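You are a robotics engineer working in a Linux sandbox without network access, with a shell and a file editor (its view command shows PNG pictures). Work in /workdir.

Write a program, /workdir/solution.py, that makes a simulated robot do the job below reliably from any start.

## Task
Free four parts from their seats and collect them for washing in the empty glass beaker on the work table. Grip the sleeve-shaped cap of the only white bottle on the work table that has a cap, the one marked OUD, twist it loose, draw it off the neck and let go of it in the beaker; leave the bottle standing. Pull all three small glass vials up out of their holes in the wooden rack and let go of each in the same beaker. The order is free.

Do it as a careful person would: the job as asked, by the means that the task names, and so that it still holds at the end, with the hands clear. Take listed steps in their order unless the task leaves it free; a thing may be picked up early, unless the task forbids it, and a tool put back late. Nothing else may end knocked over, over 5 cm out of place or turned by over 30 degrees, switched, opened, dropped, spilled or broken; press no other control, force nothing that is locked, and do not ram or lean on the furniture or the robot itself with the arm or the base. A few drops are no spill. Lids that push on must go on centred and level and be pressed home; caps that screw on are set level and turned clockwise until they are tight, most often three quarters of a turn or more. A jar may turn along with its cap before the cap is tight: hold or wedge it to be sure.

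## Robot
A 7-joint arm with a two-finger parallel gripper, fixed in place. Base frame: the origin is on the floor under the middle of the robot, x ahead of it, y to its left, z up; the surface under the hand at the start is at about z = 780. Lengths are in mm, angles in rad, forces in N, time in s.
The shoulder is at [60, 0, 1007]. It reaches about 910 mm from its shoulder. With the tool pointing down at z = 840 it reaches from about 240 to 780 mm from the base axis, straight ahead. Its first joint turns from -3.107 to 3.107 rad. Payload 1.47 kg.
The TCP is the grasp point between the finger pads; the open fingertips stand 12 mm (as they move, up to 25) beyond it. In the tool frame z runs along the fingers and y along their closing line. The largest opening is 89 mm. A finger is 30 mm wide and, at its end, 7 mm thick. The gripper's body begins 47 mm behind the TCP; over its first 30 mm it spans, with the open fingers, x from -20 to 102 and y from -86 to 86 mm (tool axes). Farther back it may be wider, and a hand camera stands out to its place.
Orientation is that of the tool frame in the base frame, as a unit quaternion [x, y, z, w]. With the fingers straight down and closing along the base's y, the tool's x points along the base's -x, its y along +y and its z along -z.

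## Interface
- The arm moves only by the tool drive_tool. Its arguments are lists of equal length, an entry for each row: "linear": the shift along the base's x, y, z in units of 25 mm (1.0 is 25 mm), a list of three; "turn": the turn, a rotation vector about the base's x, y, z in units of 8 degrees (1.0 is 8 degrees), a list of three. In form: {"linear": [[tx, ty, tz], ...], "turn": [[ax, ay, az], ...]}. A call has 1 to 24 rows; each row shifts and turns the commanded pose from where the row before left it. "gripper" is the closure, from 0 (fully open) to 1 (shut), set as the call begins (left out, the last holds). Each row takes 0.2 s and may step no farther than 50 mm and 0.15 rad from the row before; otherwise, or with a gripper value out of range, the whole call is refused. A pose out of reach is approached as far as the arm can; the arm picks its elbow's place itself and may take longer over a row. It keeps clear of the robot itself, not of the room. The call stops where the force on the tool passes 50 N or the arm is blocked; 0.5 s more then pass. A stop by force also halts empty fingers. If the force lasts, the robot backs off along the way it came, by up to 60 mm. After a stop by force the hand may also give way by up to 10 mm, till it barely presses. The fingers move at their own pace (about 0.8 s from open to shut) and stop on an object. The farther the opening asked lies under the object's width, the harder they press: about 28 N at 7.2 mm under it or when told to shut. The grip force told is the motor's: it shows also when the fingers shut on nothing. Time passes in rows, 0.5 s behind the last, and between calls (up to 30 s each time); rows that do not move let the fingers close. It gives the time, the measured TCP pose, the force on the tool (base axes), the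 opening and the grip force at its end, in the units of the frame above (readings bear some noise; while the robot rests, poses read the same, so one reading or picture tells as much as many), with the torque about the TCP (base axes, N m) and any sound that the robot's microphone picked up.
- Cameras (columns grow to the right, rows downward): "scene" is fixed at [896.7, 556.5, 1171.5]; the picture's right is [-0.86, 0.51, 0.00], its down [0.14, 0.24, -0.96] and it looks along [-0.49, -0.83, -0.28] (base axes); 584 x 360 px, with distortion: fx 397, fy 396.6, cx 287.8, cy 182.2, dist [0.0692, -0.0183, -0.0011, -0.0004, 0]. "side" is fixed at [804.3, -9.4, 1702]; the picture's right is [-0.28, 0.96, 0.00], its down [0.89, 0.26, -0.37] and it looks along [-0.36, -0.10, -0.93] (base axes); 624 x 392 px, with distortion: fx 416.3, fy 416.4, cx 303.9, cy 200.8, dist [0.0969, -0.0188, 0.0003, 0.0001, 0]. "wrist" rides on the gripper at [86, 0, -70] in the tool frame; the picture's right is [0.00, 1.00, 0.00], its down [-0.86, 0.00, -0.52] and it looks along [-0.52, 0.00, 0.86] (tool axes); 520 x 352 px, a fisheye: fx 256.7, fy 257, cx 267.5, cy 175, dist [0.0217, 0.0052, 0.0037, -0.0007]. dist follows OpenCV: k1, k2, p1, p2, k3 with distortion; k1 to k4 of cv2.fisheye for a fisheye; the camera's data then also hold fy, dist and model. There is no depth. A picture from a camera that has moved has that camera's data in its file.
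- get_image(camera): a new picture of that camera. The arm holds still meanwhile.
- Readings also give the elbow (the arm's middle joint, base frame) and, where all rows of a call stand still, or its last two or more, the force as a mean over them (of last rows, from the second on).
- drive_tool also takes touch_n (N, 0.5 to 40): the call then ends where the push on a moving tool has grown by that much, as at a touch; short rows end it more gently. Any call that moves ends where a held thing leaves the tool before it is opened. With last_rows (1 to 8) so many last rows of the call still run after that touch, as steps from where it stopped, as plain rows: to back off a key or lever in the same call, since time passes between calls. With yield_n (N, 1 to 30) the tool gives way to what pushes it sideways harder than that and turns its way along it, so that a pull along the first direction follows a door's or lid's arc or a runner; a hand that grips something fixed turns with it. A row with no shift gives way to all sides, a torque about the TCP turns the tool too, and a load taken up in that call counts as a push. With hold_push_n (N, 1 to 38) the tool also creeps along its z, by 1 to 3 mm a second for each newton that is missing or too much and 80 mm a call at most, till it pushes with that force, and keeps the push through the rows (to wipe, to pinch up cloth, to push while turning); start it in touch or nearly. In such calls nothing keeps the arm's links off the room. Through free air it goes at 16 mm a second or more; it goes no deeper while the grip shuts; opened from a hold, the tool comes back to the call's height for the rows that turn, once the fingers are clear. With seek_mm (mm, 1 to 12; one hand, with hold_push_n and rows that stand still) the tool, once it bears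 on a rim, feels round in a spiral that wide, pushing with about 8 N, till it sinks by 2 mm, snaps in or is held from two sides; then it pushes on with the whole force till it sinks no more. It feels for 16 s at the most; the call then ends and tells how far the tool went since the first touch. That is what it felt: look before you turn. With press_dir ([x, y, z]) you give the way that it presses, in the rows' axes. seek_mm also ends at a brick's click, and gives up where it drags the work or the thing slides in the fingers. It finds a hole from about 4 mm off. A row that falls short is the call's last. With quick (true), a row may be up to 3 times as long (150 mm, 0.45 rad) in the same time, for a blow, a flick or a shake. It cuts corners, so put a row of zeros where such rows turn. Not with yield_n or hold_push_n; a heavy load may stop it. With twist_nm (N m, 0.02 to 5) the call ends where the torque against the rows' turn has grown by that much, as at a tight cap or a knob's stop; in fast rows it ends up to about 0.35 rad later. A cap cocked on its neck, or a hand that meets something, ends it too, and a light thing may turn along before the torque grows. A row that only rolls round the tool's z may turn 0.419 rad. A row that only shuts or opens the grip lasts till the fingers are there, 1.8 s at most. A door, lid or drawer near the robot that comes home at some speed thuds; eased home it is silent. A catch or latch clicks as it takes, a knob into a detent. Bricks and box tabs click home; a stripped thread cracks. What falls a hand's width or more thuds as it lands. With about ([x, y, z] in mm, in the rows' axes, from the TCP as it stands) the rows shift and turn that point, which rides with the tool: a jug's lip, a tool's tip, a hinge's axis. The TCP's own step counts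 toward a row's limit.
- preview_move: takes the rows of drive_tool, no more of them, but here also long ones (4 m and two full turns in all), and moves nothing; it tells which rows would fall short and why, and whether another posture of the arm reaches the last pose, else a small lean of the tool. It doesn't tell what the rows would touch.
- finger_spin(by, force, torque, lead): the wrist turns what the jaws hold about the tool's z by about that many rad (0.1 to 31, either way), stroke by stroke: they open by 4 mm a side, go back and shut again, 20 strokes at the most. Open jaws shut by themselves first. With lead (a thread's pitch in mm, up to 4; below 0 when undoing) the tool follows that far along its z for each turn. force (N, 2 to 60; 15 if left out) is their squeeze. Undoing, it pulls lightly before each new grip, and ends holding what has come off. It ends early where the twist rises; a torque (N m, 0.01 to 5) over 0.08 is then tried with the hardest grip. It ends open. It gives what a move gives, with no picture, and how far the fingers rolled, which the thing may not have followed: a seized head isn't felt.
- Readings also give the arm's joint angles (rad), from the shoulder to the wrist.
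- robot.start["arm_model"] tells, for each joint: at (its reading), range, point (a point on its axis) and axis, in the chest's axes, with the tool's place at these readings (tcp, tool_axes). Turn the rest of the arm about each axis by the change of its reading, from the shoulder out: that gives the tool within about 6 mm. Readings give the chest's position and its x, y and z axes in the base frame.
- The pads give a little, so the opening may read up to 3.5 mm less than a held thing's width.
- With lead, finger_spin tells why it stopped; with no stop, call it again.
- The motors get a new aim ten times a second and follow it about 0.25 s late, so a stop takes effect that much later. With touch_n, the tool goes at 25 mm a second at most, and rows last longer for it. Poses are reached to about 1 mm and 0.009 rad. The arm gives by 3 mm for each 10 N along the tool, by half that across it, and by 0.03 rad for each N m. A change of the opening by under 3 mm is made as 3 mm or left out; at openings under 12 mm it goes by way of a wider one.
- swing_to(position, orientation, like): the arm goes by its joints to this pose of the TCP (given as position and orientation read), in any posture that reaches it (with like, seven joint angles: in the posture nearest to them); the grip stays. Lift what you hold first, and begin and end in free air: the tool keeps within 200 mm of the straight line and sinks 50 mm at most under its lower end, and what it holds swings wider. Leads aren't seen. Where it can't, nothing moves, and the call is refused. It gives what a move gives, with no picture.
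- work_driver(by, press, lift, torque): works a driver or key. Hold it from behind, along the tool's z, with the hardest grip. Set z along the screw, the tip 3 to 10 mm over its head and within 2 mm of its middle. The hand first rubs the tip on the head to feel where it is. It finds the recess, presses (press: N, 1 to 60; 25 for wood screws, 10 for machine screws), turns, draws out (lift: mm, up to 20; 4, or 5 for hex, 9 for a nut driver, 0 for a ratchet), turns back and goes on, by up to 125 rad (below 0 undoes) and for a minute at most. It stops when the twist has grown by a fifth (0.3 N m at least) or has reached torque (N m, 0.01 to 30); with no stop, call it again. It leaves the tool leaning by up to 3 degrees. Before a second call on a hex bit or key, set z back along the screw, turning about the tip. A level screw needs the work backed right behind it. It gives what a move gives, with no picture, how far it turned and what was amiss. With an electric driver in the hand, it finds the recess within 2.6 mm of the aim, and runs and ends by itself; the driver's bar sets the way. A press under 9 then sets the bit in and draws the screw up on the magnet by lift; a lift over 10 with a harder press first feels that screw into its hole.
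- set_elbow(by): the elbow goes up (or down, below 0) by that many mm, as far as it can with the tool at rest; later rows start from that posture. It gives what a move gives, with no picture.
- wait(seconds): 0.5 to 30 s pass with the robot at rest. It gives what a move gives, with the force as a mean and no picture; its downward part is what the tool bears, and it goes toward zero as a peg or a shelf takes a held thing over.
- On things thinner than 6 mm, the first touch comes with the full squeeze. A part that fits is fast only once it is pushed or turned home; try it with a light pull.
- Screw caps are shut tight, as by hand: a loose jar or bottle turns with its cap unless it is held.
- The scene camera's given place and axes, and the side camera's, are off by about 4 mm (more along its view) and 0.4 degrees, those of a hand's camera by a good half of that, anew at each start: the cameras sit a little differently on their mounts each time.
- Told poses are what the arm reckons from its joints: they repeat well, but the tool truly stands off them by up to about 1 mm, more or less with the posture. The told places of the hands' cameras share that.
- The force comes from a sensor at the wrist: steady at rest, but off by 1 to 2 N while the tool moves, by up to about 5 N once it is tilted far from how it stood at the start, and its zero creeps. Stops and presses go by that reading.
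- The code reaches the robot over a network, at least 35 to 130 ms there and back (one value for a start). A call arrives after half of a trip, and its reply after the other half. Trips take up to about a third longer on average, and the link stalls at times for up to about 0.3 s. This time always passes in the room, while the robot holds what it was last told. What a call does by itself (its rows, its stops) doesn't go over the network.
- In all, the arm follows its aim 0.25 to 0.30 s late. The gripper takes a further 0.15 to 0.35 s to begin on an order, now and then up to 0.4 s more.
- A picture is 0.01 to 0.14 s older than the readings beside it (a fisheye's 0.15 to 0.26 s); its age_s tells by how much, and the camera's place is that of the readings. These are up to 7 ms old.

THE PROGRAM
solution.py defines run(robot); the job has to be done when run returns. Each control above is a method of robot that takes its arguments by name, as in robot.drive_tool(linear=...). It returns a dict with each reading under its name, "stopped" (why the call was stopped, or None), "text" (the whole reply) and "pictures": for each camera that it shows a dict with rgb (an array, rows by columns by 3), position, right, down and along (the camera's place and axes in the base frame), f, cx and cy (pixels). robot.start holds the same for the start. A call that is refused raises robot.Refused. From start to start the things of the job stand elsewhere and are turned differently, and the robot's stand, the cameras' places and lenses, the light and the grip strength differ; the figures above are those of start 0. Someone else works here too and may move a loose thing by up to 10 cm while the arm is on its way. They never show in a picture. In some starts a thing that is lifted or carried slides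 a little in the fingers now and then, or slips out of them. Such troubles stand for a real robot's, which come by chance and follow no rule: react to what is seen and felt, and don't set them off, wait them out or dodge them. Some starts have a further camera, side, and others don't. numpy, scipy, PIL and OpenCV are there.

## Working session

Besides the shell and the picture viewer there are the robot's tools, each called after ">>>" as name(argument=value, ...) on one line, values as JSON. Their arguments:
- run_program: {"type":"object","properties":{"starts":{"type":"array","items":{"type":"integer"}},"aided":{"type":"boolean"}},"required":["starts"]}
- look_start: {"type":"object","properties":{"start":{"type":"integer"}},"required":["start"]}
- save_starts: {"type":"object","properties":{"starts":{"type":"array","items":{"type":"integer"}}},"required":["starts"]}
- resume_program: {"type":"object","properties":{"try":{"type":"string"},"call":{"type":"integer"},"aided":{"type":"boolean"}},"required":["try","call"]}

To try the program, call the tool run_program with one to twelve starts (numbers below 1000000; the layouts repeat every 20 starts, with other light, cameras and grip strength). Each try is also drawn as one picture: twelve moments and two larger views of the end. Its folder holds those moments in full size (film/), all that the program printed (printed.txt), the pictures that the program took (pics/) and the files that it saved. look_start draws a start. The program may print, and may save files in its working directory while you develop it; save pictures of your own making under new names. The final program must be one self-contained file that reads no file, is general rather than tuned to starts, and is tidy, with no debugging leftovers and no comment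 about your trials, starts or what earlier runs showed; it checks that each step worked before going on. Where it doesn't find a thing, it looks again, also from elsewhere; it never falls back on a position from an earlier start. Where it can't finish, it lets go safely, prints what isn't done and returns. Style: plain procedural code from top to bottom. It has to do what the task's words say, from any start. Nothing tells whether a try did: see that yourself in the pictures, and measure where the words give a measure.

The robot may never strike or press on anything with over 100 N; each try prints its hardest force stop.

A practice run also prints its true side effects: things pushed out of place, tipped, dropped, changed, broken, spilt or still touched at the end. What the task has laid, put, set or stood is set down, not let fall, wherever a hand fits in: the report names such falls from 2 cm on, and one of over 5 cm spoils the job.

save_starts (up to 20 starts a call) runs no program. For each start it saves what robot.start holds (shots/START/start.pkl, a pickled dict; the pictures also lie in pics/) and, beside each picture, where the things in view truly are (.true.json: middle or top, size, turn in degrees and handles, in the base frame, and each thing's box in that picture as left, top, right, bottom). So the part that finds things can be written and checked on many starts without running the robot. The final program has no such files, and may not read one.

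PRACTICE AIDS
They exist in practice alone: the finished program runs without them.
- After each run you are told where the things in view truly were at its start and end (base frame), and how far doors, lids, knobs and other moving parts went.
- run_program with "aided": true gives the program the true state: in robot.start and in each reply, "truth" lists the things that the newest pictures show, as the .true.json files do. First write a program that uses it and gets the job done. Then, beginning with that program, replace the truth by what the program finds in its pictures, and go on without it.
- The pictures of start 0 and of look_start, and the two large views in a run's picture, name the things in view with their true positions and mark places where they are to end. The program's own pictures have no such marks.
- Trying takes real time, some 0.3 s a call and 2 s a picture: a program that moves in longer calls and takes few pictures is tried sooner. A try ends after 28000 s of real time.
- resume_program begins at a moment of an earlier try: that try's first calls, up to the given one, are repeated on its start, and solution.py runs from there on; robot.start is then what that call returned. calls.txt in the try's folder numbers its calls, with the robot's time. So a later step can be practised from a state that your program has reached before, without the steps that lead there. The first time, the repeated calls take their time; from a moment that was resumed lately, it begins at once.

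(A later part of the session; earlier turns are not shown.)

```bash
cd /workdir && ls && ls dev runs && cat dev/p0_head.py dev/p1_motion.py
```

```text
dev
pics
runs
shots
solution.py
start0
tr.py
dev:
base.py
bias.py
cam.py
fitk.py
g1.py
g2.py
g3.py
mont.py
p0_head.py
p1_motion.py
p3_aided_job.py

runs:
002_start0
003_start0
004_start0
005_start0
006_start0
007_start0
008_start0
009_start0
010_start2
011_start2
012_start0
013_start0
014_start0
015_start14
015_start5
015_start8
015_start9
"""Pull three vials from their rack, unscrew the bottle's cap and let go of all four in the beaker.

Lengths are in mm, angles in rad and forces in N, in the base frame unless said otherwise.
"""
import cv2
import numpy as np
from scipy.optimize import least_squares
from scipy.spatial.transform import Rotation

UP = np.array([0.0, 0.0, 1.0])
TABLE = 780.0

# Shapes of the things; outlines are (radius, height over the table).
BOTTLE_OUTLINE = np.array([(34.5, 2), (34.5, 102), (32, 110), (26, 118), (18, 124), (14, 130),
                           (14, 144), (12.3, 145), (12.3, 155)])
CAP_FOOT, CAP_TOP = TABLE + 130, TABLE + 155
BEAKER_RADIUS, BEAKER_RIM = 34.7, TABLE + 94.5
RACK_SIZE = np.array([168.0, 40.0, 20.0])
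RACK_HOLES = 26.0 * (np.arange(6) - 2.5)
VIAL_RADIUS, VIAL_LENGTH, VIAL_TOP = 6.0, 36.0, TABLE + 42
VIAL_COUNT = 3

# The arm and its hand.
FULL_OPENING = 89.0
WRIST_BACK, WRIST_SIDE, WRIST_REACH = 247.0, 76.0, 636.0
JOINT_STIFFNESS = np.array([1500.0, 1500.0, 1000.0, 1000.0, 1000.0, 800.0, 800.0]) * 1e3
TOOL_GIVE = np.array([0.15, 0.15, 0.3])
TRAVEL_HEIGHT = CAP_TOP + 75


# ---------------------------------------------------------------- moving

def at_height(point, z):
    return np.array([point[0], point[1], z], float)


def turn_matrix(vector):
    return Rotation.from_rotvec(vector).as_matrix()


def hand_axes(heading, lean=0.0):
    """Tool axes with the camera's side toward the heading and the fingers leaning that way."""
    return Rotation.from_euler('ZYX', [heading, -lean, np.pi]).as_matrix()


def measured_pose(job):
    reading = job['reading']
    return np.array(reading['position'], float), Rotation.from_quat(reading['orientation']).as_matrix()


def bearing(job, point):
    return np.arctan2(point[1] - job['shoulder'][1], point[0] - job['shoulder'][0])


def heading_of(axes):
    return np.arctan2(axes[0, 1], -axes[1, 1])


def wrap(angle):
    return (angle + np.pi) % (2 * np.pi) - np.pi


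def in_reach(job, position, axes):
    way = position - WRIST_BACK * axes[:, 2] - job['shoulder']
    along = way @ axes[:, 2]
    across = np.linalg.norm(way - along * axes[:, 2])
    return np.hypot(across - WRIST_SIDE, along) < WRIST_REACH


def leaned_to_reach(job, position, axes):
    """The axes, leaned outward by as little as it takes to reach the position."""
    hinge = hand_axes(bearing(job, position))[:, 1]
    for extra in np.arange(0.0, 1.1, 0.03):
        leaned = turn_matrix(hinge * extra) @ axes
        if in_reach(job, position, leaned):
            break
    return leaned


def follow(job, poses, still=0, **options):
    """Drive through the poses, one a row. Gives False if the move was stopped."""
    poses = list(poses)
    poses += [poses[-1] if poses else job['aim']] * still
    for first in range(0, len(poses), 24):
        linear, turn = [], []
        for position, axes in poses[first:first + 24]:
            linear.append(((position - job['aim'][0]) / 25).tolist())
            turn.append((Rotation.from_matrix(axes @ job['aim'][1].T).as_rotvec() / np.radians(8)).tolist())
            job['aim'] = position, axes
        job['reading'] = job['robot'].drive_tool(linear=linear, turn=turn, **options)
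        trace(job)  #DEV
        if job['reading']['stopped']:
            job['aim'] = measured_pose(job)
            return False
    return True


def move(job, position, axes=None, step=30.0, **options):
    """Go straight to a pose; the wrist rolls the way that keeps it off its joint's ends."""
    start, start_axes = job['aim']
    axes = start_axes if axes is None else axes
    first, last = bearing(job, start), bearing(job, position)
    roll = last + wrap(heading_of(axes) - last) - first - wrap(heading_of(start_axes) - first)
    tilt = Rotation.from_matrix(turn_matrix(-roll * UP) @ axes @ start_axes.T).as_rotvec()
    rows = int(max(np.linalg.norm(position - start) / step, (abs(roll) + np.linalg.norm(tilt)) / 0.14)) + 1
    shares = np.arange(1, rows + 1) / rows
    poses = [(start + s * (position - start), turn_matrix(s * roll * UP) @ turn_matrix(s * tilt) @ start_axes)
             for s in shares]
    return follow(job, poses, **options)


def trim(job):
    """In free air, take out what the tool stands off its aim."""
    aim = job['aim']
    position, axes = measured_pose(job)
    if np.linalg.norm(position - aim[0]) > 1.0 or Rotation.from_matrix(axes @ aim[1].T).magnitude() > 0.012:
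        job['aim'] = position, axes
        move(job, *aim, step=3.0)


def set_opening(job, width):
    """Open or shut the fingers and give the opening that they come to."""
    follow(job, [], still=3, gripper=float(np.clip(1 - width / FULL_OPENING, 0, 1)))
    return job['reading']['opening']


def rise(job, step=20.0):
    position, axes = job['aim']
    if position[2] > TRAVEL_HEIGHT - 5:
        return True
    top = at_height(position, TRAVEL_HEIGHT)
    return move(job, top, leaned_to_reach(job, top, axes), step)


def travel(job, position, axes, **options):
    """Go over everything on the table to a place above the position."""
    top = at_height(position, max(position[2], TRAVEL_HEIGHT))
    return rise(job) and move(job, top, leaned_to_reach(job, top, axes), **options)


def unwind(job, position, axes):
    """Swing to a pose in the plain posture: elbow up, wrist in the middle of its range."""
    like = [float(bearing(job, position)), -0.5, 0.0, 1.8, 0.0, 1.2, 0.0]
    job['reading'] = job['robot'].swing_to(position=position.tolist(), like=like,
                                           orientation=Rotation.from_matrix(axes).as_quat().tolist())
    trace(job)  #DEV
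    job['aim'] = measured_pose(job)


# ---------------------------------------------------------------- room for the hand

def finger_tip(opening):
    """How far the fingertips stand beyond the TCP."""
    return np.sqrt(55 ** 2 - (opening / 2 - 9) ** 2) - 30


def hand_boxes(opening):
    """One half of the hand as boxes in the tool frame: x, |y| and z, each from and to."""
    pad, tip = opening / 2, finger_tip(opening)
    return np.array([(-15, 15, pad, pad + 7, tip - 17, tip),
                     (-15, 15, pad, pad + 13, tip - 39, tip - 17),
                     (-16, 16, pad, pad + 18, tip - 50, tip - 39),
                     (-16, 16, 0, pad + 32, tip - 72, tip - 50),
                     (-8, 8, 0, min(pad + 54, 87), -95, tip - 60),
                     (-28, 28, 0, 60, -90, -47),
                     (-42, 42, 0, 60, -290, -90),
                     (-58, -30, 0, 24, -122, -80),
                     (35, 80, 0, 6, -130, -85),
                     (70, 113, 0, 16, -105, -62)], float)


def clearance(points, position, axes, opening):
    """The least distance from the points to the hand, on its way straight down to the pose."""
    if not len(points):
        return np.inf
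    boxes = hand_boxes(opening)
    local = np.concatenate([(points - position - lift * UP) @ axes for lift in (0, 12, 30, 60)])
    local[:, 1] = np.abs(local[:, 1])
    outside = np.maximum(np.maximum(boxes[:, ::2] - local[:, None], local[:, None] - boxes[:, 1::2]), 0)
    return np.sqrt((outside ** 2).sum(-1).min())


def ring(centre, radius, z, count):
    angles = np.arange(count) * 2 * np.pi / count
    return np.stack([centre[0] + radius * np.cos(angles), centre[1] + radius * np.sin(angles), np.full(count, z)], 1)


def bottle_points(job):
    heights = np.array([30, 55, 80, 102, 110, 118, 130, 144, 155])
    radii = np.interp(heights, BOTTLE_OUTLINE[:, 1], BOTTLE_OUTLINE[:, 0])
    return np.concatenate([ring(job['bottle'], r, TABLE + h, 18) for r, h in zip(radii, heights)])


def beaker_points(job):
    return np.concatenate([ring(job['beaker'], BEAKER_RADIUS + 3, BEAKER_RIM - d, 24) for d in (0, 20, 40, 60)])


def plan_vial_grip(job, vial, others, rack_heading):
    """The pose for gripping a racked vial that best keeps the hand off its neighbours."""
    tall = np.concatenate([bottle_points(job), beaker_points(job)])
    tall = tall[np.linalg.norm(tall[:, :2] - vial, axis=1) < 200]
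    small = np.array([ring(other, VIAL_RADIUS, VIAL_TOP, 10) for other in others]).reshape(-1, 3)
    plans = []
    for swing in np.radians(np.arange(-180, 180, 15)):
        heading = rack_heading + swing
        roll = abs(wrap(heading - bearing(job, vial)))
        for lean in np.radians([22, 32, 10, 0, -22]):
            axes = hand_axes(heading, lean)
            for shift in (0.0, 5.0, -5.0):
                depth = 17.0 - 15 * abs(np.sin(lean)) - shift * np.sin(lean)
                position = at_height(vial, VIAL_TOP - min(depth, 14.0)) - axes @ [shift, 0, finger_tip(12)]
                if roll < 2.5 and in_reach(job, position + 40 * UP, axes):
                    cost = 2 * roll + 3 * abs(np.sin(swing)) + 10 * abs(lean - 0.38) + 0.3 * abs(shift) - 0.3 * depth
                    plans.append((cost, position, axes))
    best = np.inf, None
    for cost, position, axes in sorted(plans, key=lambda plan: plan[0]):
        if cost >= best[0]:
            break
        gaps = clearance(tall, position, axes, 24), clearance(small, position, axes, 24)
        cost += 2 * max(0, 20 - gaps[0]) + 8 * max(0, 5 - gaps[1])
        if cost < best[0] and gaps[0] > 3 and gaps[1] > 1:
            best = cost, (position, axes)
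            job['gaps'] = gaps  #DEV
    return best[1]


def plan_release(job, opening, depth):
    """The pose with the fingertips that deep in the beaker and the hand well off the bottle."""
    bottle = bottle_points(job)
    mouth = at_height(job['beaker'], BEAKER_RIM - depth / 3)
    best = np.inf, None
    for roll in np.radians(np.arange(-140, 141, 20)):
        axes = hand_axes(bearing(job, mouth) + roll)
        axes = leaned_to_reach(job, at_height(mouth, BEAKER_RIM + 60), axes)
        position = mouth + axes[:, 2] * (2 * depth / 3 - finger_tip(opening))
        gap = clearance(bottle, position, axes, opening)
        cost = 3 * abs(roll) + max(0, 30 - gap) + 100 * abs(axes[2, 1])
        if cost < best[0]:
            best = cost, (position, axes)
            job['gaps'] = gap  #DEV
    return best[1]


def cap_grip(centre, height, heading, lean):
    """The pose in which the fingers' ends cross the cap's axis at that height."""
    axes = hand_axes(heading, lean)
    shift = min(11.0, 17 * np.sin(lean))
    return at_height(centre, height) - axes @ [-shift, 0, finger_tip(26)], axes


def plan_strokes(job):
    """The lean and the range of headings that turn the cap farthest in one stroke."""
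    centre, plans = job['bottle'], []
    ahead = bearing(job, centre)
    for lean in np.radians([0, 15, 25, 35, 45, 55]):
        half = 0.0
        while half < 1.9 and in_reach(job, *cap_grip(centre, CAP_FOOT + 20, ahead + half + 0.05, lean)):
            half += 0.05
        plans.append((half - 0.45 * lean if half > 0 else -9 + lean, lean, ahead - half, ahead + half))
    return max(plans)[1:]


# ---------------------------------------------------------------- pressing

def wrench(job):
    """Force and torque (N mm) on the tool, as rows in the tool's axes."""
    reading = job['reading']
    force = reading.get('mean force', reading['ft_force'])
    return np.array([force, 1e3 * np.array(reading['wrist_torque'])]) @ measured_pose(job)[1]


def load(job, tare):
    """Force and torque (N mm) on the tool beyond the tare."""
    return (wrench(job) - tare) @ measured_pose(job)[1].T


def arm_give(job):
    """How far the tool shifts (rows 0-2) and turns (rows 3-5) for each newton on it."""
    model = job['robot'].start['arm_model']
    points = np.array(model['point'] + [model['tcp']], float)
    joints = np.array(model['axis'], float)
    for i, change in enumerate(np.array(job['reading']['joint angles']) - model['at']):
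        turn = turn_matrix(joints[i] * change)
        points[i + 1:] = (points[i + 1:] - points[i]) @ turn.T + points[i]
        joints[i + 1:] = joints[i + 1:] @ turn.T
    jacobian = np.hstack([np.cross(joints, points[-1] - points[:-1]), joints]).T
    give = jacobian / JOINT_STIFFNESS @ jacobian[:3].T
    axes = job['aim'][1]
    give[:3] += axes * TOOL_GIVE @ axes.T
    return give
```

```bash
cd /workdir && cat dev/p3_aided_job.py; cat dev/cam.py; cat dev/mont.py; cat tr.py
```

```text
import pickle, sys
np.set_printoptions(precision=2, suppress=True, linewidth=170)
KNOWN = ('mean force','time_s','position','orientation','ft_force','wrist_torque','opening','finger_force','joint','elbow','chest')
LOG = []
def upd(job, r):
    for t in r.get('truth') or []:
        if t['name'] in ('beaker', 'perfume stock bottle', 'bottle cap', 'vial rack'):
            c = np.array(t.get('centre', t.get('top')))
            old = job['truth'].get(t['name'])
            if old is not None and t['name'] != 'bottle cap' and np.linalg.norm(c - old['c']) > 8:
                print('!! MOVED', t['name'], old['c'], c, 'at', job['reading']['time_s'], job['reading']['position'])
            job['truth'][t['name']] = dict(t, c=c)
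    job['vials'] = [t for t in r.get('truth') or [] if t['name'] == 'glass vial']
    if 'vial rack' not in job['truth'] and len(job['vials']) == 3:
        job['truth']['vial rack'] = dict(c=np.array(min(v['centre'] for v in job['vials'])) + [65, 0, -14])
def trace(job):
    r = job['reading']
    upd(job, r)
    names = [sys._getframe(i).f_code.co_name for i in (1, 2, 3)]
    LOG.append(dict(kind='move', by=names, aim=job['aim'], r={k: v for k, v in r.items() if k not in ('pictures',)}))
    extra = [l for l in r['text'].split('\n') if not l.startswith(KNOWN)]
    if extra or r['stopped']:
        print('  ##', names, r['time_s'], r['position'], r['opening'], extra or r['stopped'])
def picture(job, tag, cam='wrist'):
    r = job['robot'].get_image(camera=cam)
    upd(job, r)
    LOG.append(dict(kind='pic', tag=tag, pic=r['pictures'][cam], truth=r.get('truth'), known=dict(job['truth']), pose=measured_pose(job), opening=job['reading']['opening']))
    for k, n in (('bottle', 'perfume stock bottle'), ('beaker', 'beaker')):
        if n in job['truth']: job[k] = job['truth'][n]['c'][:2].copy()
    return r['pictures'][cam]

def press(job, tare, push, tolerance=8.0):
    for _ in range(7):
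        force, torque = load(job, tare)
        position, axes = measured_pose(job)
        lever = position - at_height(job['bottle'], TABLE)
        moment = torque + np.cross(lever, force)
        off = np.array([-moment[1], moment[0], 0.0])
        b = job['truth']['perfume stock bottle']; c = job['truth'].get('bottle cap', b)
        print('   press', push, 'F', force, 'T', torque / 1e3, 'cop', off[:2] / max(force[2], 5), 'z', position[2], 'cap', c['yaw'], c['c'][2], 'bot', b['yaw'], b['tilt'], b['c'][:2])
        if abs(force[2] - push) < 3 and np.linalg.norm(off) < tolerance * max(push, 12):
            return True
        change = -off / lever[2] * -1 * -1
        change = off / lever[2] * 0.7 + UP * np.clip(push - force[2], -25, 18)
        shift = -arm_give(job) @ change
        position, axes = job['aim']
        if not move(job, position + shift[:3], turn_matrix(shift[3:]) @ axes, step=3.0, still=3):
            return False
    return False

def twist(job, angle, pace):
    position, axes = job['aim']
    real, real_axes = measured_pose(job)
    lever = real - at_height(job['bottle'], real[2])
    bend = axes @ real_axes.T
    rows = int(abs(angle) / pace) + 1
    turns = [turn_matrix(UP * angle * (i + 1) / rows) for i in range(rows)]
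    return follow(job, [(position + t @ lever - lever, bend @ t @ real_axes) for t in turns], still=3)

def deliver(job, opening, depth):
    position, axes = plan_release(job, opening, depth)
    if not travel(job, position, axes): return False
    picture(job, 'beaker_hover')
    position, axes = plan_release(job, opening, depth)
    if not travel(job, position, axes): return False
    if not move(job, position - axes[:, 2] * (depth + 45), axes, 15): return False
    picture(job, 'beaker_near')
    position, axes = plan_release(job, opening, depth)
    move(job, position - axes[:, 2] * (depth + 45), axes, 15); trim(job)
    if not move(job, position, axes, 5, touch_n=3):
        move(job, job['aim'][0] + 3 * UP)
    print('release', job['reading']['position'], job['reading']['opening'], 'gap', round(job['gaps']))
    set_opening(job, job['reading']['opening'] + 7)
    move(job, position - axes[:, 2] * (depth + 30), axes, 10)
    picture(job, 'beaker_after')
    return True

def lost(job):
    p = job['aim'][0]
    job['reading'] = job['robot'].wait(seconds=2); trace(job)
    for d in (0.0, 0.9, -0.9):
        a = hand_axes(bearing(job, p) + d, 0.45)
        travel(job, at_height(p, TRAVEL_HEIGHT) - 60 * at_height(a[:, 0], 0), a, gripper=0.0)
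        picture(job, 'lost')
    print('!! LOST at', p, [(v['centre'], v['tilt']) for v in job['vials']], job['truth']['bottle cap']['c'], job['truth']['bottle cap']['tilt'])

def work(job):
    unwind(job, np.array([400., 0, 1150]), hand_axes(0, 0.8))
    picture(job, 'survey')
    for y, h in ((-260, -0.1), (260, 0.1)):
        move(job, np.array([400., y, 1150]), hand_axes(h, 0.8), 45)
        picture(job, 'survey')
    rack = job['truth']['vial rack']['c'][:2]
    for k in range(3):
        travel(job, at_height(rack - [70, 0], TRAVEL_HEIGHT), hand_axes(0, 0.5), gripper=0.0)
        picture(job, 'rack')
        rack = job['truth']['vial rack']['c'][:2]
        vs = sorted([np.array(v['centre'][:2]) for v in job['vials'] if abs(v['centre'][2] - 804) < 2 and np.linalg.norm(v['centre'][:2] - rack) < 70], key=lambda v: v[0])
        if not vs: print('no vials', job['vials']); break
        position, axes = plan_vial_grip(job, vs[0], vs[1:], 0.0)
        print('vial', vs[0], 'heading', round(np.degrees(heading_of(axes))), 'lean', round(np.degrees(np.arcsin(axes[2, 0]))), np.array(job['gaps']))
        travel(job, position, axes, gripper=1 - 24 / 89)
        move(job, position + 35 * UP, axes, 20); trim(job)
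        picture(job, 'vial_near')
        if np.linalg.norm(job['truth']['vial rack']['c'][:2] - rack) > 3: continue
        move(job, position, axes, 5, touch_n=3)
        print('  grip', set_opening(job, 0), job['reading']['finger_force'], job['reading']['mean force'])
        if not (move(job, position + 25 * UP, axes, 5) and deliver(job, 19, 45)): lost(job)
    lean, first, last = plan_strokes(job)
    for d in (0.7, -0.7):
        a = hand_axes(bearing(job, job['bottle']) + d, max(0.5, lean + 0.3))
        travel(job, at_height(job['bottle'], CAP_TOP) - a @ [0, 0, 110], a, gripper=0.0)
        picture(job, 'bottle')
    turned = 0
    while turned < 7.2:
        lean, first, last = plan_strokes(job)
        print('stroke', np.degrees([lean, first, last]), turned)
        position, axes = cap_grip(job['bottle'], CAP_FOOT + (4 if turned == 0 else 9), first, lean)
        if turned == 0:
            travel(job, position, axes, gripper=1 - 50 / 89)
            move(job, position + 45 * UP, leaned_to_reach(job, position + 45 * UP, axes), 10)
            picture(job, 'cap_near')
            lean, first, last = plan_strokes(job)
            position, axes = cap_grip(job['bottle'], CAP_FOOT + 4, first, lean)
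            move(job, position + 45 * UP, leaned_to_reach(job, position + 45 * UP, axes), 10)
            move(job, position, axes, 5, touch_n=3)
        else:
            follow(job, [cap_grip(job['bottle'], CAP_FOOT + 9, h, lean) for h in np.linspace(last, first, int((last - first) / 0.12) + 2)])
        trim(job)
        picture(job, 'cap_grip')
        follow(job, [], still=4); tare = wrench(job)
        print('  grip', set_opening(job, 0), job['reading']['finger_force'])
        left = last - first
        while left > 0.01:
            tight = turned < 0.6
            press(job, tare, 38 if tight else 18, 6 if tight else 12)
            a = min(left, 0.15 if tight else 0.7)
            twist(job, a, 0.04 if tight else 0.1)
            left -= a; turned += a
        press(job, tare, 0, 20)
        if turned < 7.2: set_opening(job, 44)
    position, axes = job['aim']
    move(job, position + 7 * UP, axes, 2, still=4)
    print('lift', load(job, tare)[0], job['reading']['opening'])
    if load(job, tare)[0][2] < -1.5:
        print('!! NOT FREE'); move(job, position, axes, 2); set_opening(job, 50); rise(job); return
    if not (move(job, position + 25 * UP, axes, 4) and deliver(job, 33, 36)): lost(job)
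    rise(job)
    picture(job, 'end')
    print('END', [(np.array(v['centre']) - job['truth']['beaker']['c'], v['tilt']) for v in job['vials']], job['truth']['bottle cap']['c'] - job['truth']['beaker']['c'])

def run(robot):
    job = dict(robot=robot, reading=robot.start, truth={})
    job['shoulder'] = np.array(robot.start['chest position']) + robot.start['arm_model']['point'][0]
    job['aim'] = measured_pose(job)
    upd(job, robot.start)
    LOG.append(dict(kind='start', start=robot.start))
    try:
        work(job)
    finally:
        pickle.dump(LOG, open('log.pkl', 'wb'))
import numpy as np, cv2, json, pickle
from scipy.spatial.transform import Rotation as Rot
np.set_printoptions(precision=2, suppress=True, linewidth=160)
def load(path):
    c = json.load(open(path + '.json'))
    c = {k: (np.array(v) if isinstance(v, list) else v) for k, v in c.items()}
    c['rgb'] = cv2.imread(path + '.png')[:, :, ::-1].copy()
    return c
def project(c, P):
    d = np.asarray(P, float) - c['position']
    x, y, z = d @ c['right'], d @ c['down'], d @ c['along']
    k = c.get('dist', np.zeros(5))
    if c.get('model') == 'fisheye':
        r = np.hypot(x, y) + 1e-9; t = np.arctan2(r, z); t2 = t * t
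        s = t * (1 + t2 * (k[0] + t2 * (k[1] + t2 * (k[2] + t2 * k[3])))) / r
        u, v = x * s, y * s
    else:
        x, y = x / z, y / z; r2 = x * x + y * y
        s = 1 + r2 * (k[0] + r2 * (k[1] + r2 * k[4]))
        u = x * s + 2 * k[2] * x * y + k[3] * (r2 + 2 * x * x); v = y * s + k[2] * (r2 + 2 * y * y) + 2 * k[3] * x * y
    return np.stack([c['cx'] + c['f'] * u, c['cy'] + c.get('fy', c['f']) * v], -1)
def sample(c, P, img=None):
    uv = project(c, P).astype(np.float32)
    return cv2.remap(c['rgb'] if img is None else img, uv[..., 0], uv[..., 1], cv2.INTER_CUBIC)
import cv2,numpy as np,sys,glob
# usage: mont.py out cols scale files...
out,cols,sc=sys.argv[1],int(sys.argv[2]),float(sys.argv[3])
ims=[]
for f in sys.argv[4:]:
    im=cv2.imread(f)
    if ims and im.shape!=ims[0].shape: im=cv2.resize(im,ims[0].shape[1::-1])
    cv2.putText(im,f.split('/')[1][:13]+' '+f.split('/')[-1][:3],(40,14),0,0.45,(0,0,255),1); ims.append(im)
while len(ims)%cols: ims.append(np.zeros_like(ims[0]))
m=np.vstack([np.hstack(ims[i:i+cols]) for i in range(0,len(ims),cols)])
cv2.imwrite(out,cv2.resize(m,None,fx=sc,fy=sc,interpolation=cv2.INTER_CUBIC if sc>1 else cv2.INTER_AREA))
import json,glob,pickle
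for s in range(20):
    d=pickle.load(open(f'shots/{s}/start.pkl','rb'))
    th={}
    for c in ['scene','wrist','side']:
        try: j=json.load(open(f'shots/{s}/pics/000_{c}.true.json'))
        except: continue
        for t in j['things']:
            th[(t['name'],tuple(t.get('centre',t.get('top'))))]=t
    print(s,d['position'],d['orientation'],d['chest position'],d['joint angles'],list(d['pictures']), d['pictures']['scene']['position'])
    for k in sorted(th):
        t=th[k]; print('   ',k,t['size'],t['yaw'],t.get('foot_top_z'))
```

```bash
cd /workdir && grep -n "press\|stroke\|##\|grip\|lift" runs/015_start5/printed.txt | head -70; cat runs/015_start5/calls.txt | sed -n 1,3p
```

```text
2:  grip 12.0 27.7 [-0.61, -0.46, 1.06]
5:  grip 11.7 27.5 [-0.43, -0.79, 0.79]
6:  ## ['follow', 'move', 'deliver'] 69.3 [514.4, -123.1, 868.9] 11.7 ["stopped in row 19: the force on the tool changed by as much as was asked; the commanded pose now lies on the row's line, as far along as the tool got"]
9:  grip 11.7 27.2 [-0.13, -0.73, 0.77]
10:  ## ['follow', 'move', 'deliver'] 103.4 [513.9, -122.8, 869.4] 11.7 ["stopped in row 18: the force on the tool changed by as much as was asked; the commanded pose now lies on the row's line, as far along as the tool got"]
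12:stroke [ 25.   -48.43  94.81] 0
13:  grip 26.7 28.1
14:   press 38 F [-0.26 -0.17  0.08] T [ 0.   -0.03  0.01] cop [14.25  5.47] z 939.3 cap 72.0 922.0 bot 72.0 0 [716. 281.]
15:   press 38 F [-0.73  0.6  14.28] T [-0.04 -0.   -0.04] cop [ 5.94 -6.29] z 939.2 cap 72.0 922.0 bot 72.0 0 [716. 281.]
16:   press 38 F [ 0.1   0.61 29.66] T [-0.1   0.05 -0.05] cop [-4.6  -3.46] z 938.7 cap 72.0 922.0 bot 72.0 0 [716. 281.]
17:   press 38 F [-0.69  0.04 35.65] T [-0.15  0.05  0.06] cop [-0.72 -1.07] z 938.6 cap 72.0 922.0 bot 72.0 0 [716. 281.]
18:   press 38 F [-1.3   0.18 32.21] T [ 0.01 -0.09 -0.23] cop [6.67 2.19] z 935.1 cap 73.0 922.0 bot 72.0 0 [716. 281.]
19:   press 38 F [-1.31 -0.21 37.19] T [-0.04  0.02 -0.15] cop [2.44 2.46] z 935.1 cap 73.0 922.0 bot 72.0 0 [716. 281.]
20:  ## ['follow', 'twist', 'work'] 139.6 [713.9, 283.3, 935.2] 25.5 ['stops so far: 1', 'stopped in row 7: the arm was blocked; the commanded pose is now the measured one']
21:   press 38 F [ 0.72  1.19 36.19] T [-0.03  0.06 -0.03] cop [-6.86 -3.71] z 935.2 cap 81.0 922.0 bot 81.0 0 [717. 281.]
22:  ## ['follow', 'move', 'press'] 141.0 [713.7, 283.4, 934.9] 25.5 ['stops so far: 1']
23:   press 38 F [-1.29 -0.53  3.58] T [-0.06  0.11 -0.03] cop [16.18  5.6 ] z 934.9 cap 81.0 922.0 bot 81.0 0 [717. 281.]
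24:  ## ['follow', 'move', 'press'] 143.5 [713.7, 283.4, 934.8] 25.5 ['stops so far: 1']
25:   press 38 F [-1.65 -0.   18.26] T [-0.05  0.09 -0.06] cop [ 6.74 -0.43] z 934.8 cap 81.0 922.0 bot 81.0 0 [717. 281.]
26:  ## ['follow', 'move', 'press'] 146.0 [714.0, 283.5, 934.8] 25.5 ['stops so far: 1']
27:   press 38 F [-4.59 -1.43 33.3 ] T [-0.1   0.03 -0.1 ] cop [18.44  6.08] z 934.8 cap 81.0 922.0 bot 81.0 0 [717. 281.]
28:  ## ['follow', 'move', 'press'] 147.6 [713.8, 283.4, 934.8] 25.5 ['stops so far: 1']
29:   press 38 F [-1.97 -0.37 36.69] T [-0.16  0.08 -0.08] cop [ 3.93 -0.46] z 934.8 cap 81.0 922.0 bot 81.0 0 [717. 281.]
30:  ## ['follow', 'twist', 'work'] 149.7 [714.3, 283.5, 934.9] 25.5 ['stops so far: 1']
31:   press 38 F [ 0.41  0.77 36.67] T [-0.08  0.04 -0.38] cop [-4.65 -2.9 ] z 934.9 cap 89.0 922.0 bot 89.0 0 [718. 282.]
32:  ## ['follow', 'twist', 'work'] 152.3 [714.4, 283.5, 935.0] 25.5 ['stops so far: 2', 'stopped in row 7: the arm was blocked; the commanded pose is now the measured one']
33:   press 18 F [-0.32  0.38 36.43] T [-0.09  0.14 -0.04] cop [-3.97 -1.72] z 935.0 cap 98.0 922.0 bot 97.0 0 [718. 282.]
35:  ## ['follow', 'move', 'press'] 154.7 [717.5, 285.5, 950.0] 25.5 ['stops so far: 2']
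36:   press 18 F [ 0.1   0.09 -2.59] T [-0.    0.04 -0.02] cop [-11.52  -5.87] z 950.0 cap 98.0 938.0 bot 97.0 1 [723. 285.]
38:  ## ['follow', 'move', 'press'] 157.2 [715.2, 284.1, 935.2] 25.5 ['stops so far: 2']
39:   press 18 F [ 0.32  0.42 -2.09] T [-0.01  0.11 -0.05] cop [-30.81 -17.3 ] z 935.2 cap 98.0 923.0 bot 97.0 0 [719. 283.]
40:  ## ['follow', 'move', 'press'] 159.7 [715.1, 284.3, 935.1] 25.5 ['stops so far: 2']
41:   press 18 F [ 1.86  0.77 13.51] T [-0.1   0.11 -0.05] cop [-30.12 -13.29] z 935.1 cap 98.0 922.0 bot 98.0 0 [719. 283.]
42:  ## ['follow', 'move', 'press'] 161.3 [715.4, 284.5, 935.1] 25.5 ['stops so far: 2']
43:   press 18 F [ 1.1   0.51 17.03] T [-0.09  0.09 -0.06] cop [-15.64  -6.73] z 935.1 cap 98.0 922.0 bot 98.0 0 [719. 283.]
44:  ## ['follow', 'move', 'press'] 162.8 [715.6, 284.5, 935.1] 25.5 ['stops so far: 2']
45:   press 18 F [-0.76 -0.38 17.6 ] T [-0.1   0.11 -0.03] cop [0.32 0.87] z 935.1 cap 98.0 922.0 bot 98.0 0 [719. 283.]
46:  ## ['follow', 'twist', 'work'] 165.4 [713.3, 284.0, 935.3] 25.5 ['stops so far: 2']
47:   press 18 F [-1.59  1.03 16.96] T [-0.04  0.04 -0.15] cop [ 9.49 -8.92] z 935.3 cap 137.0 922.0 bot 137.0 0 [717. 285.]
48:  ## ['follow', 'move', 'press'] 166.9 [713.2, 284.1, 935.3] 25.5 ['stops so far: 2']
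49:   press 18 F [-1.    0.05 17.83] T [-0.04  0.07 -0.09] cop [2.01 0.29] z 935.3 cap 137.0 922.0 bot 137.0 0 [717. 285.]
50:  ## ['follow', 'twist', 'work'] 169.6 [711.9, 281.9, 934.9] 25.5 ['stops so far: 2']
51:   press 18 F [-1.12  0.74 18.59] T [ 0.   -0.05 -0.24] cop [ 7.83 -5.14] z 934.9 cap 177.0 922.0 bot 177.0 0 [713. 285.]
52:  ## ['follow', 'twist', 'work'] 172.0 [712.1, 277.9, 935.0] 25.5 ['stops so far: 2']
53:   press 0 F [-2.   -0.8  19.31] T [ 0.04 -0.12 -0.25] cop [18.16  5.59] z 935.0 cap -154.0 922.0 bot -154.0 0 [712. 282.]
54:  ## ['follow', 'move', 'press'] 174.5 [712.4, 277.8, 935.1] 25.5 ['stops so far: 2']
55:   press 0 F [-1.38 -0.88  3.84] T [ 0.03 -0.18 -0.05] cop [75.36 29.78] z 935.1 cap -154.0 922.0 bot -154.0 0 [712. 282.]
56:  ## ['follow', 'move', 'press'] 175.9 [712.3, 277.8, 935.1] 25.5 ['stops so far: 2']
57:   press 0 F [ 0.22 -0.67  1.67] T [ 0.05 -0.31 -0.09] cop [53.33 28.65] z 935.1 cap -154.0 922.0 bot -154.0 0 [712. 282.]
58:  ## ['follow', 'move', 'press'] 177.4 [711.7, 278.1, 935.1] 25.5 ['stops so far: 2']
59:   press 0 F [ 0.14 -0.73  1.33] T [ 0.05 -0.32 -0.12] cop [57.94 30.86] z 935.1 cap -154.0 922.0 bot -154.0 0 [711. 282.]
60:  ## ['follow', 'move', 'press'] 178.9 [711.0, 278.6, 935.1] 25.5 ['stops so far: 2']
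61:   press 0 F [ 0.04 -0.5   0.09] T [ 0.04 -0.3  -0.09] cop [57.8  22.43] z 935.1 cap -154.0 922.0 bot -154.0 0 [710. 282.]
62:  ## ['follow', 'move', 'press'] 180.3 [710.6, 278.4, 935.0] 25.5 ['stops so far: 2']
63:   press 0 F [-0.03  0.12 -0.79] T [ 0.05 -0.31 -0.06] cop [62.92  5.62] z 935.0 cap -154.0 922.0 bot -154.0 0 [710. 282.]
64:  ## ['follow', 'move', 'press'] 181.8 [710.3, 278.4, 935.1] 25.5 ['stops so far: 2']
65:   press 0 F [0.02 0.74 0.54] T [ 0.07 -0.28 -0.03] cop [ 54.16 -10.14] z 935.1 cap -154.0 922.0 bot -154.0 0 [710. 282.]
66:  ## ['follow', 'move', 'press'] 183.2 [710.0, 278.5, 935.1] 25.5 ['stops so far: 2']
67:  ## ['follow', 'set_opening', 'work'] 185.7 [709.8, 278.6, 935.1] 43.5 ['stops so far: 2']
68:stroke [ 25.   -48.43  94.81] 2.500000000000001
69:  ## ['follow', 'work', 'run'] 190.8 [713.3, 285.4, 944.4] 43.5 ['stops so far: 2']
70:  ## ['follow', 'move', 'trim'] 191.7 [712.9, 284.1, 944.5] 43.5 ['stops so far: 2']
71:  ## ['follow', 'work', 'run'] 193.2 [713.1, 283.7, 944.6] 43.5 ['stops so far: 2']
72:  ## ['follow', 'set_opening', 'work'] 195.6 [713.1, 283.6, 944.9] 26.4 ['stops so far: 2']
73:  grip 26.4 28.1
74:   press 18 F [-0.33 -0.2   0.37] T [-0.04  0.02 -0.01] cop [ 7.19 -1.29] z 944.9 cap -154.0 923.0 bot -154.0 1 [711. 284.]
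75:  ## ['follow', 'move', 'press'] 197.9 [712.8, 282.7, 944.6] 26.4 ['stops so far: 2']
76:   press 18 F [-3.21 -1.97 16.67] T [0.03 0.06 0.03] cop [31.88 21.92] z 944.6 cap -154.0 923.0 bot -154.0 1 [711. 283.]
77:  ## ['follow', 'move', 'press'] 199.4 [712.3, 282.4, 944.5] 26.4 ['stops so far: 2']
78:   press 18 F [-3.08 -2.09 17.08] T [0.07 0.01 0.04] cop [32.34 24.58] z 944.5 cap -154.0 923.0 bot -154.0 1 [710. 283.]
1 3.2 s swing_to
2 3.4 s get_image
3 5.4 s drive_tool
```

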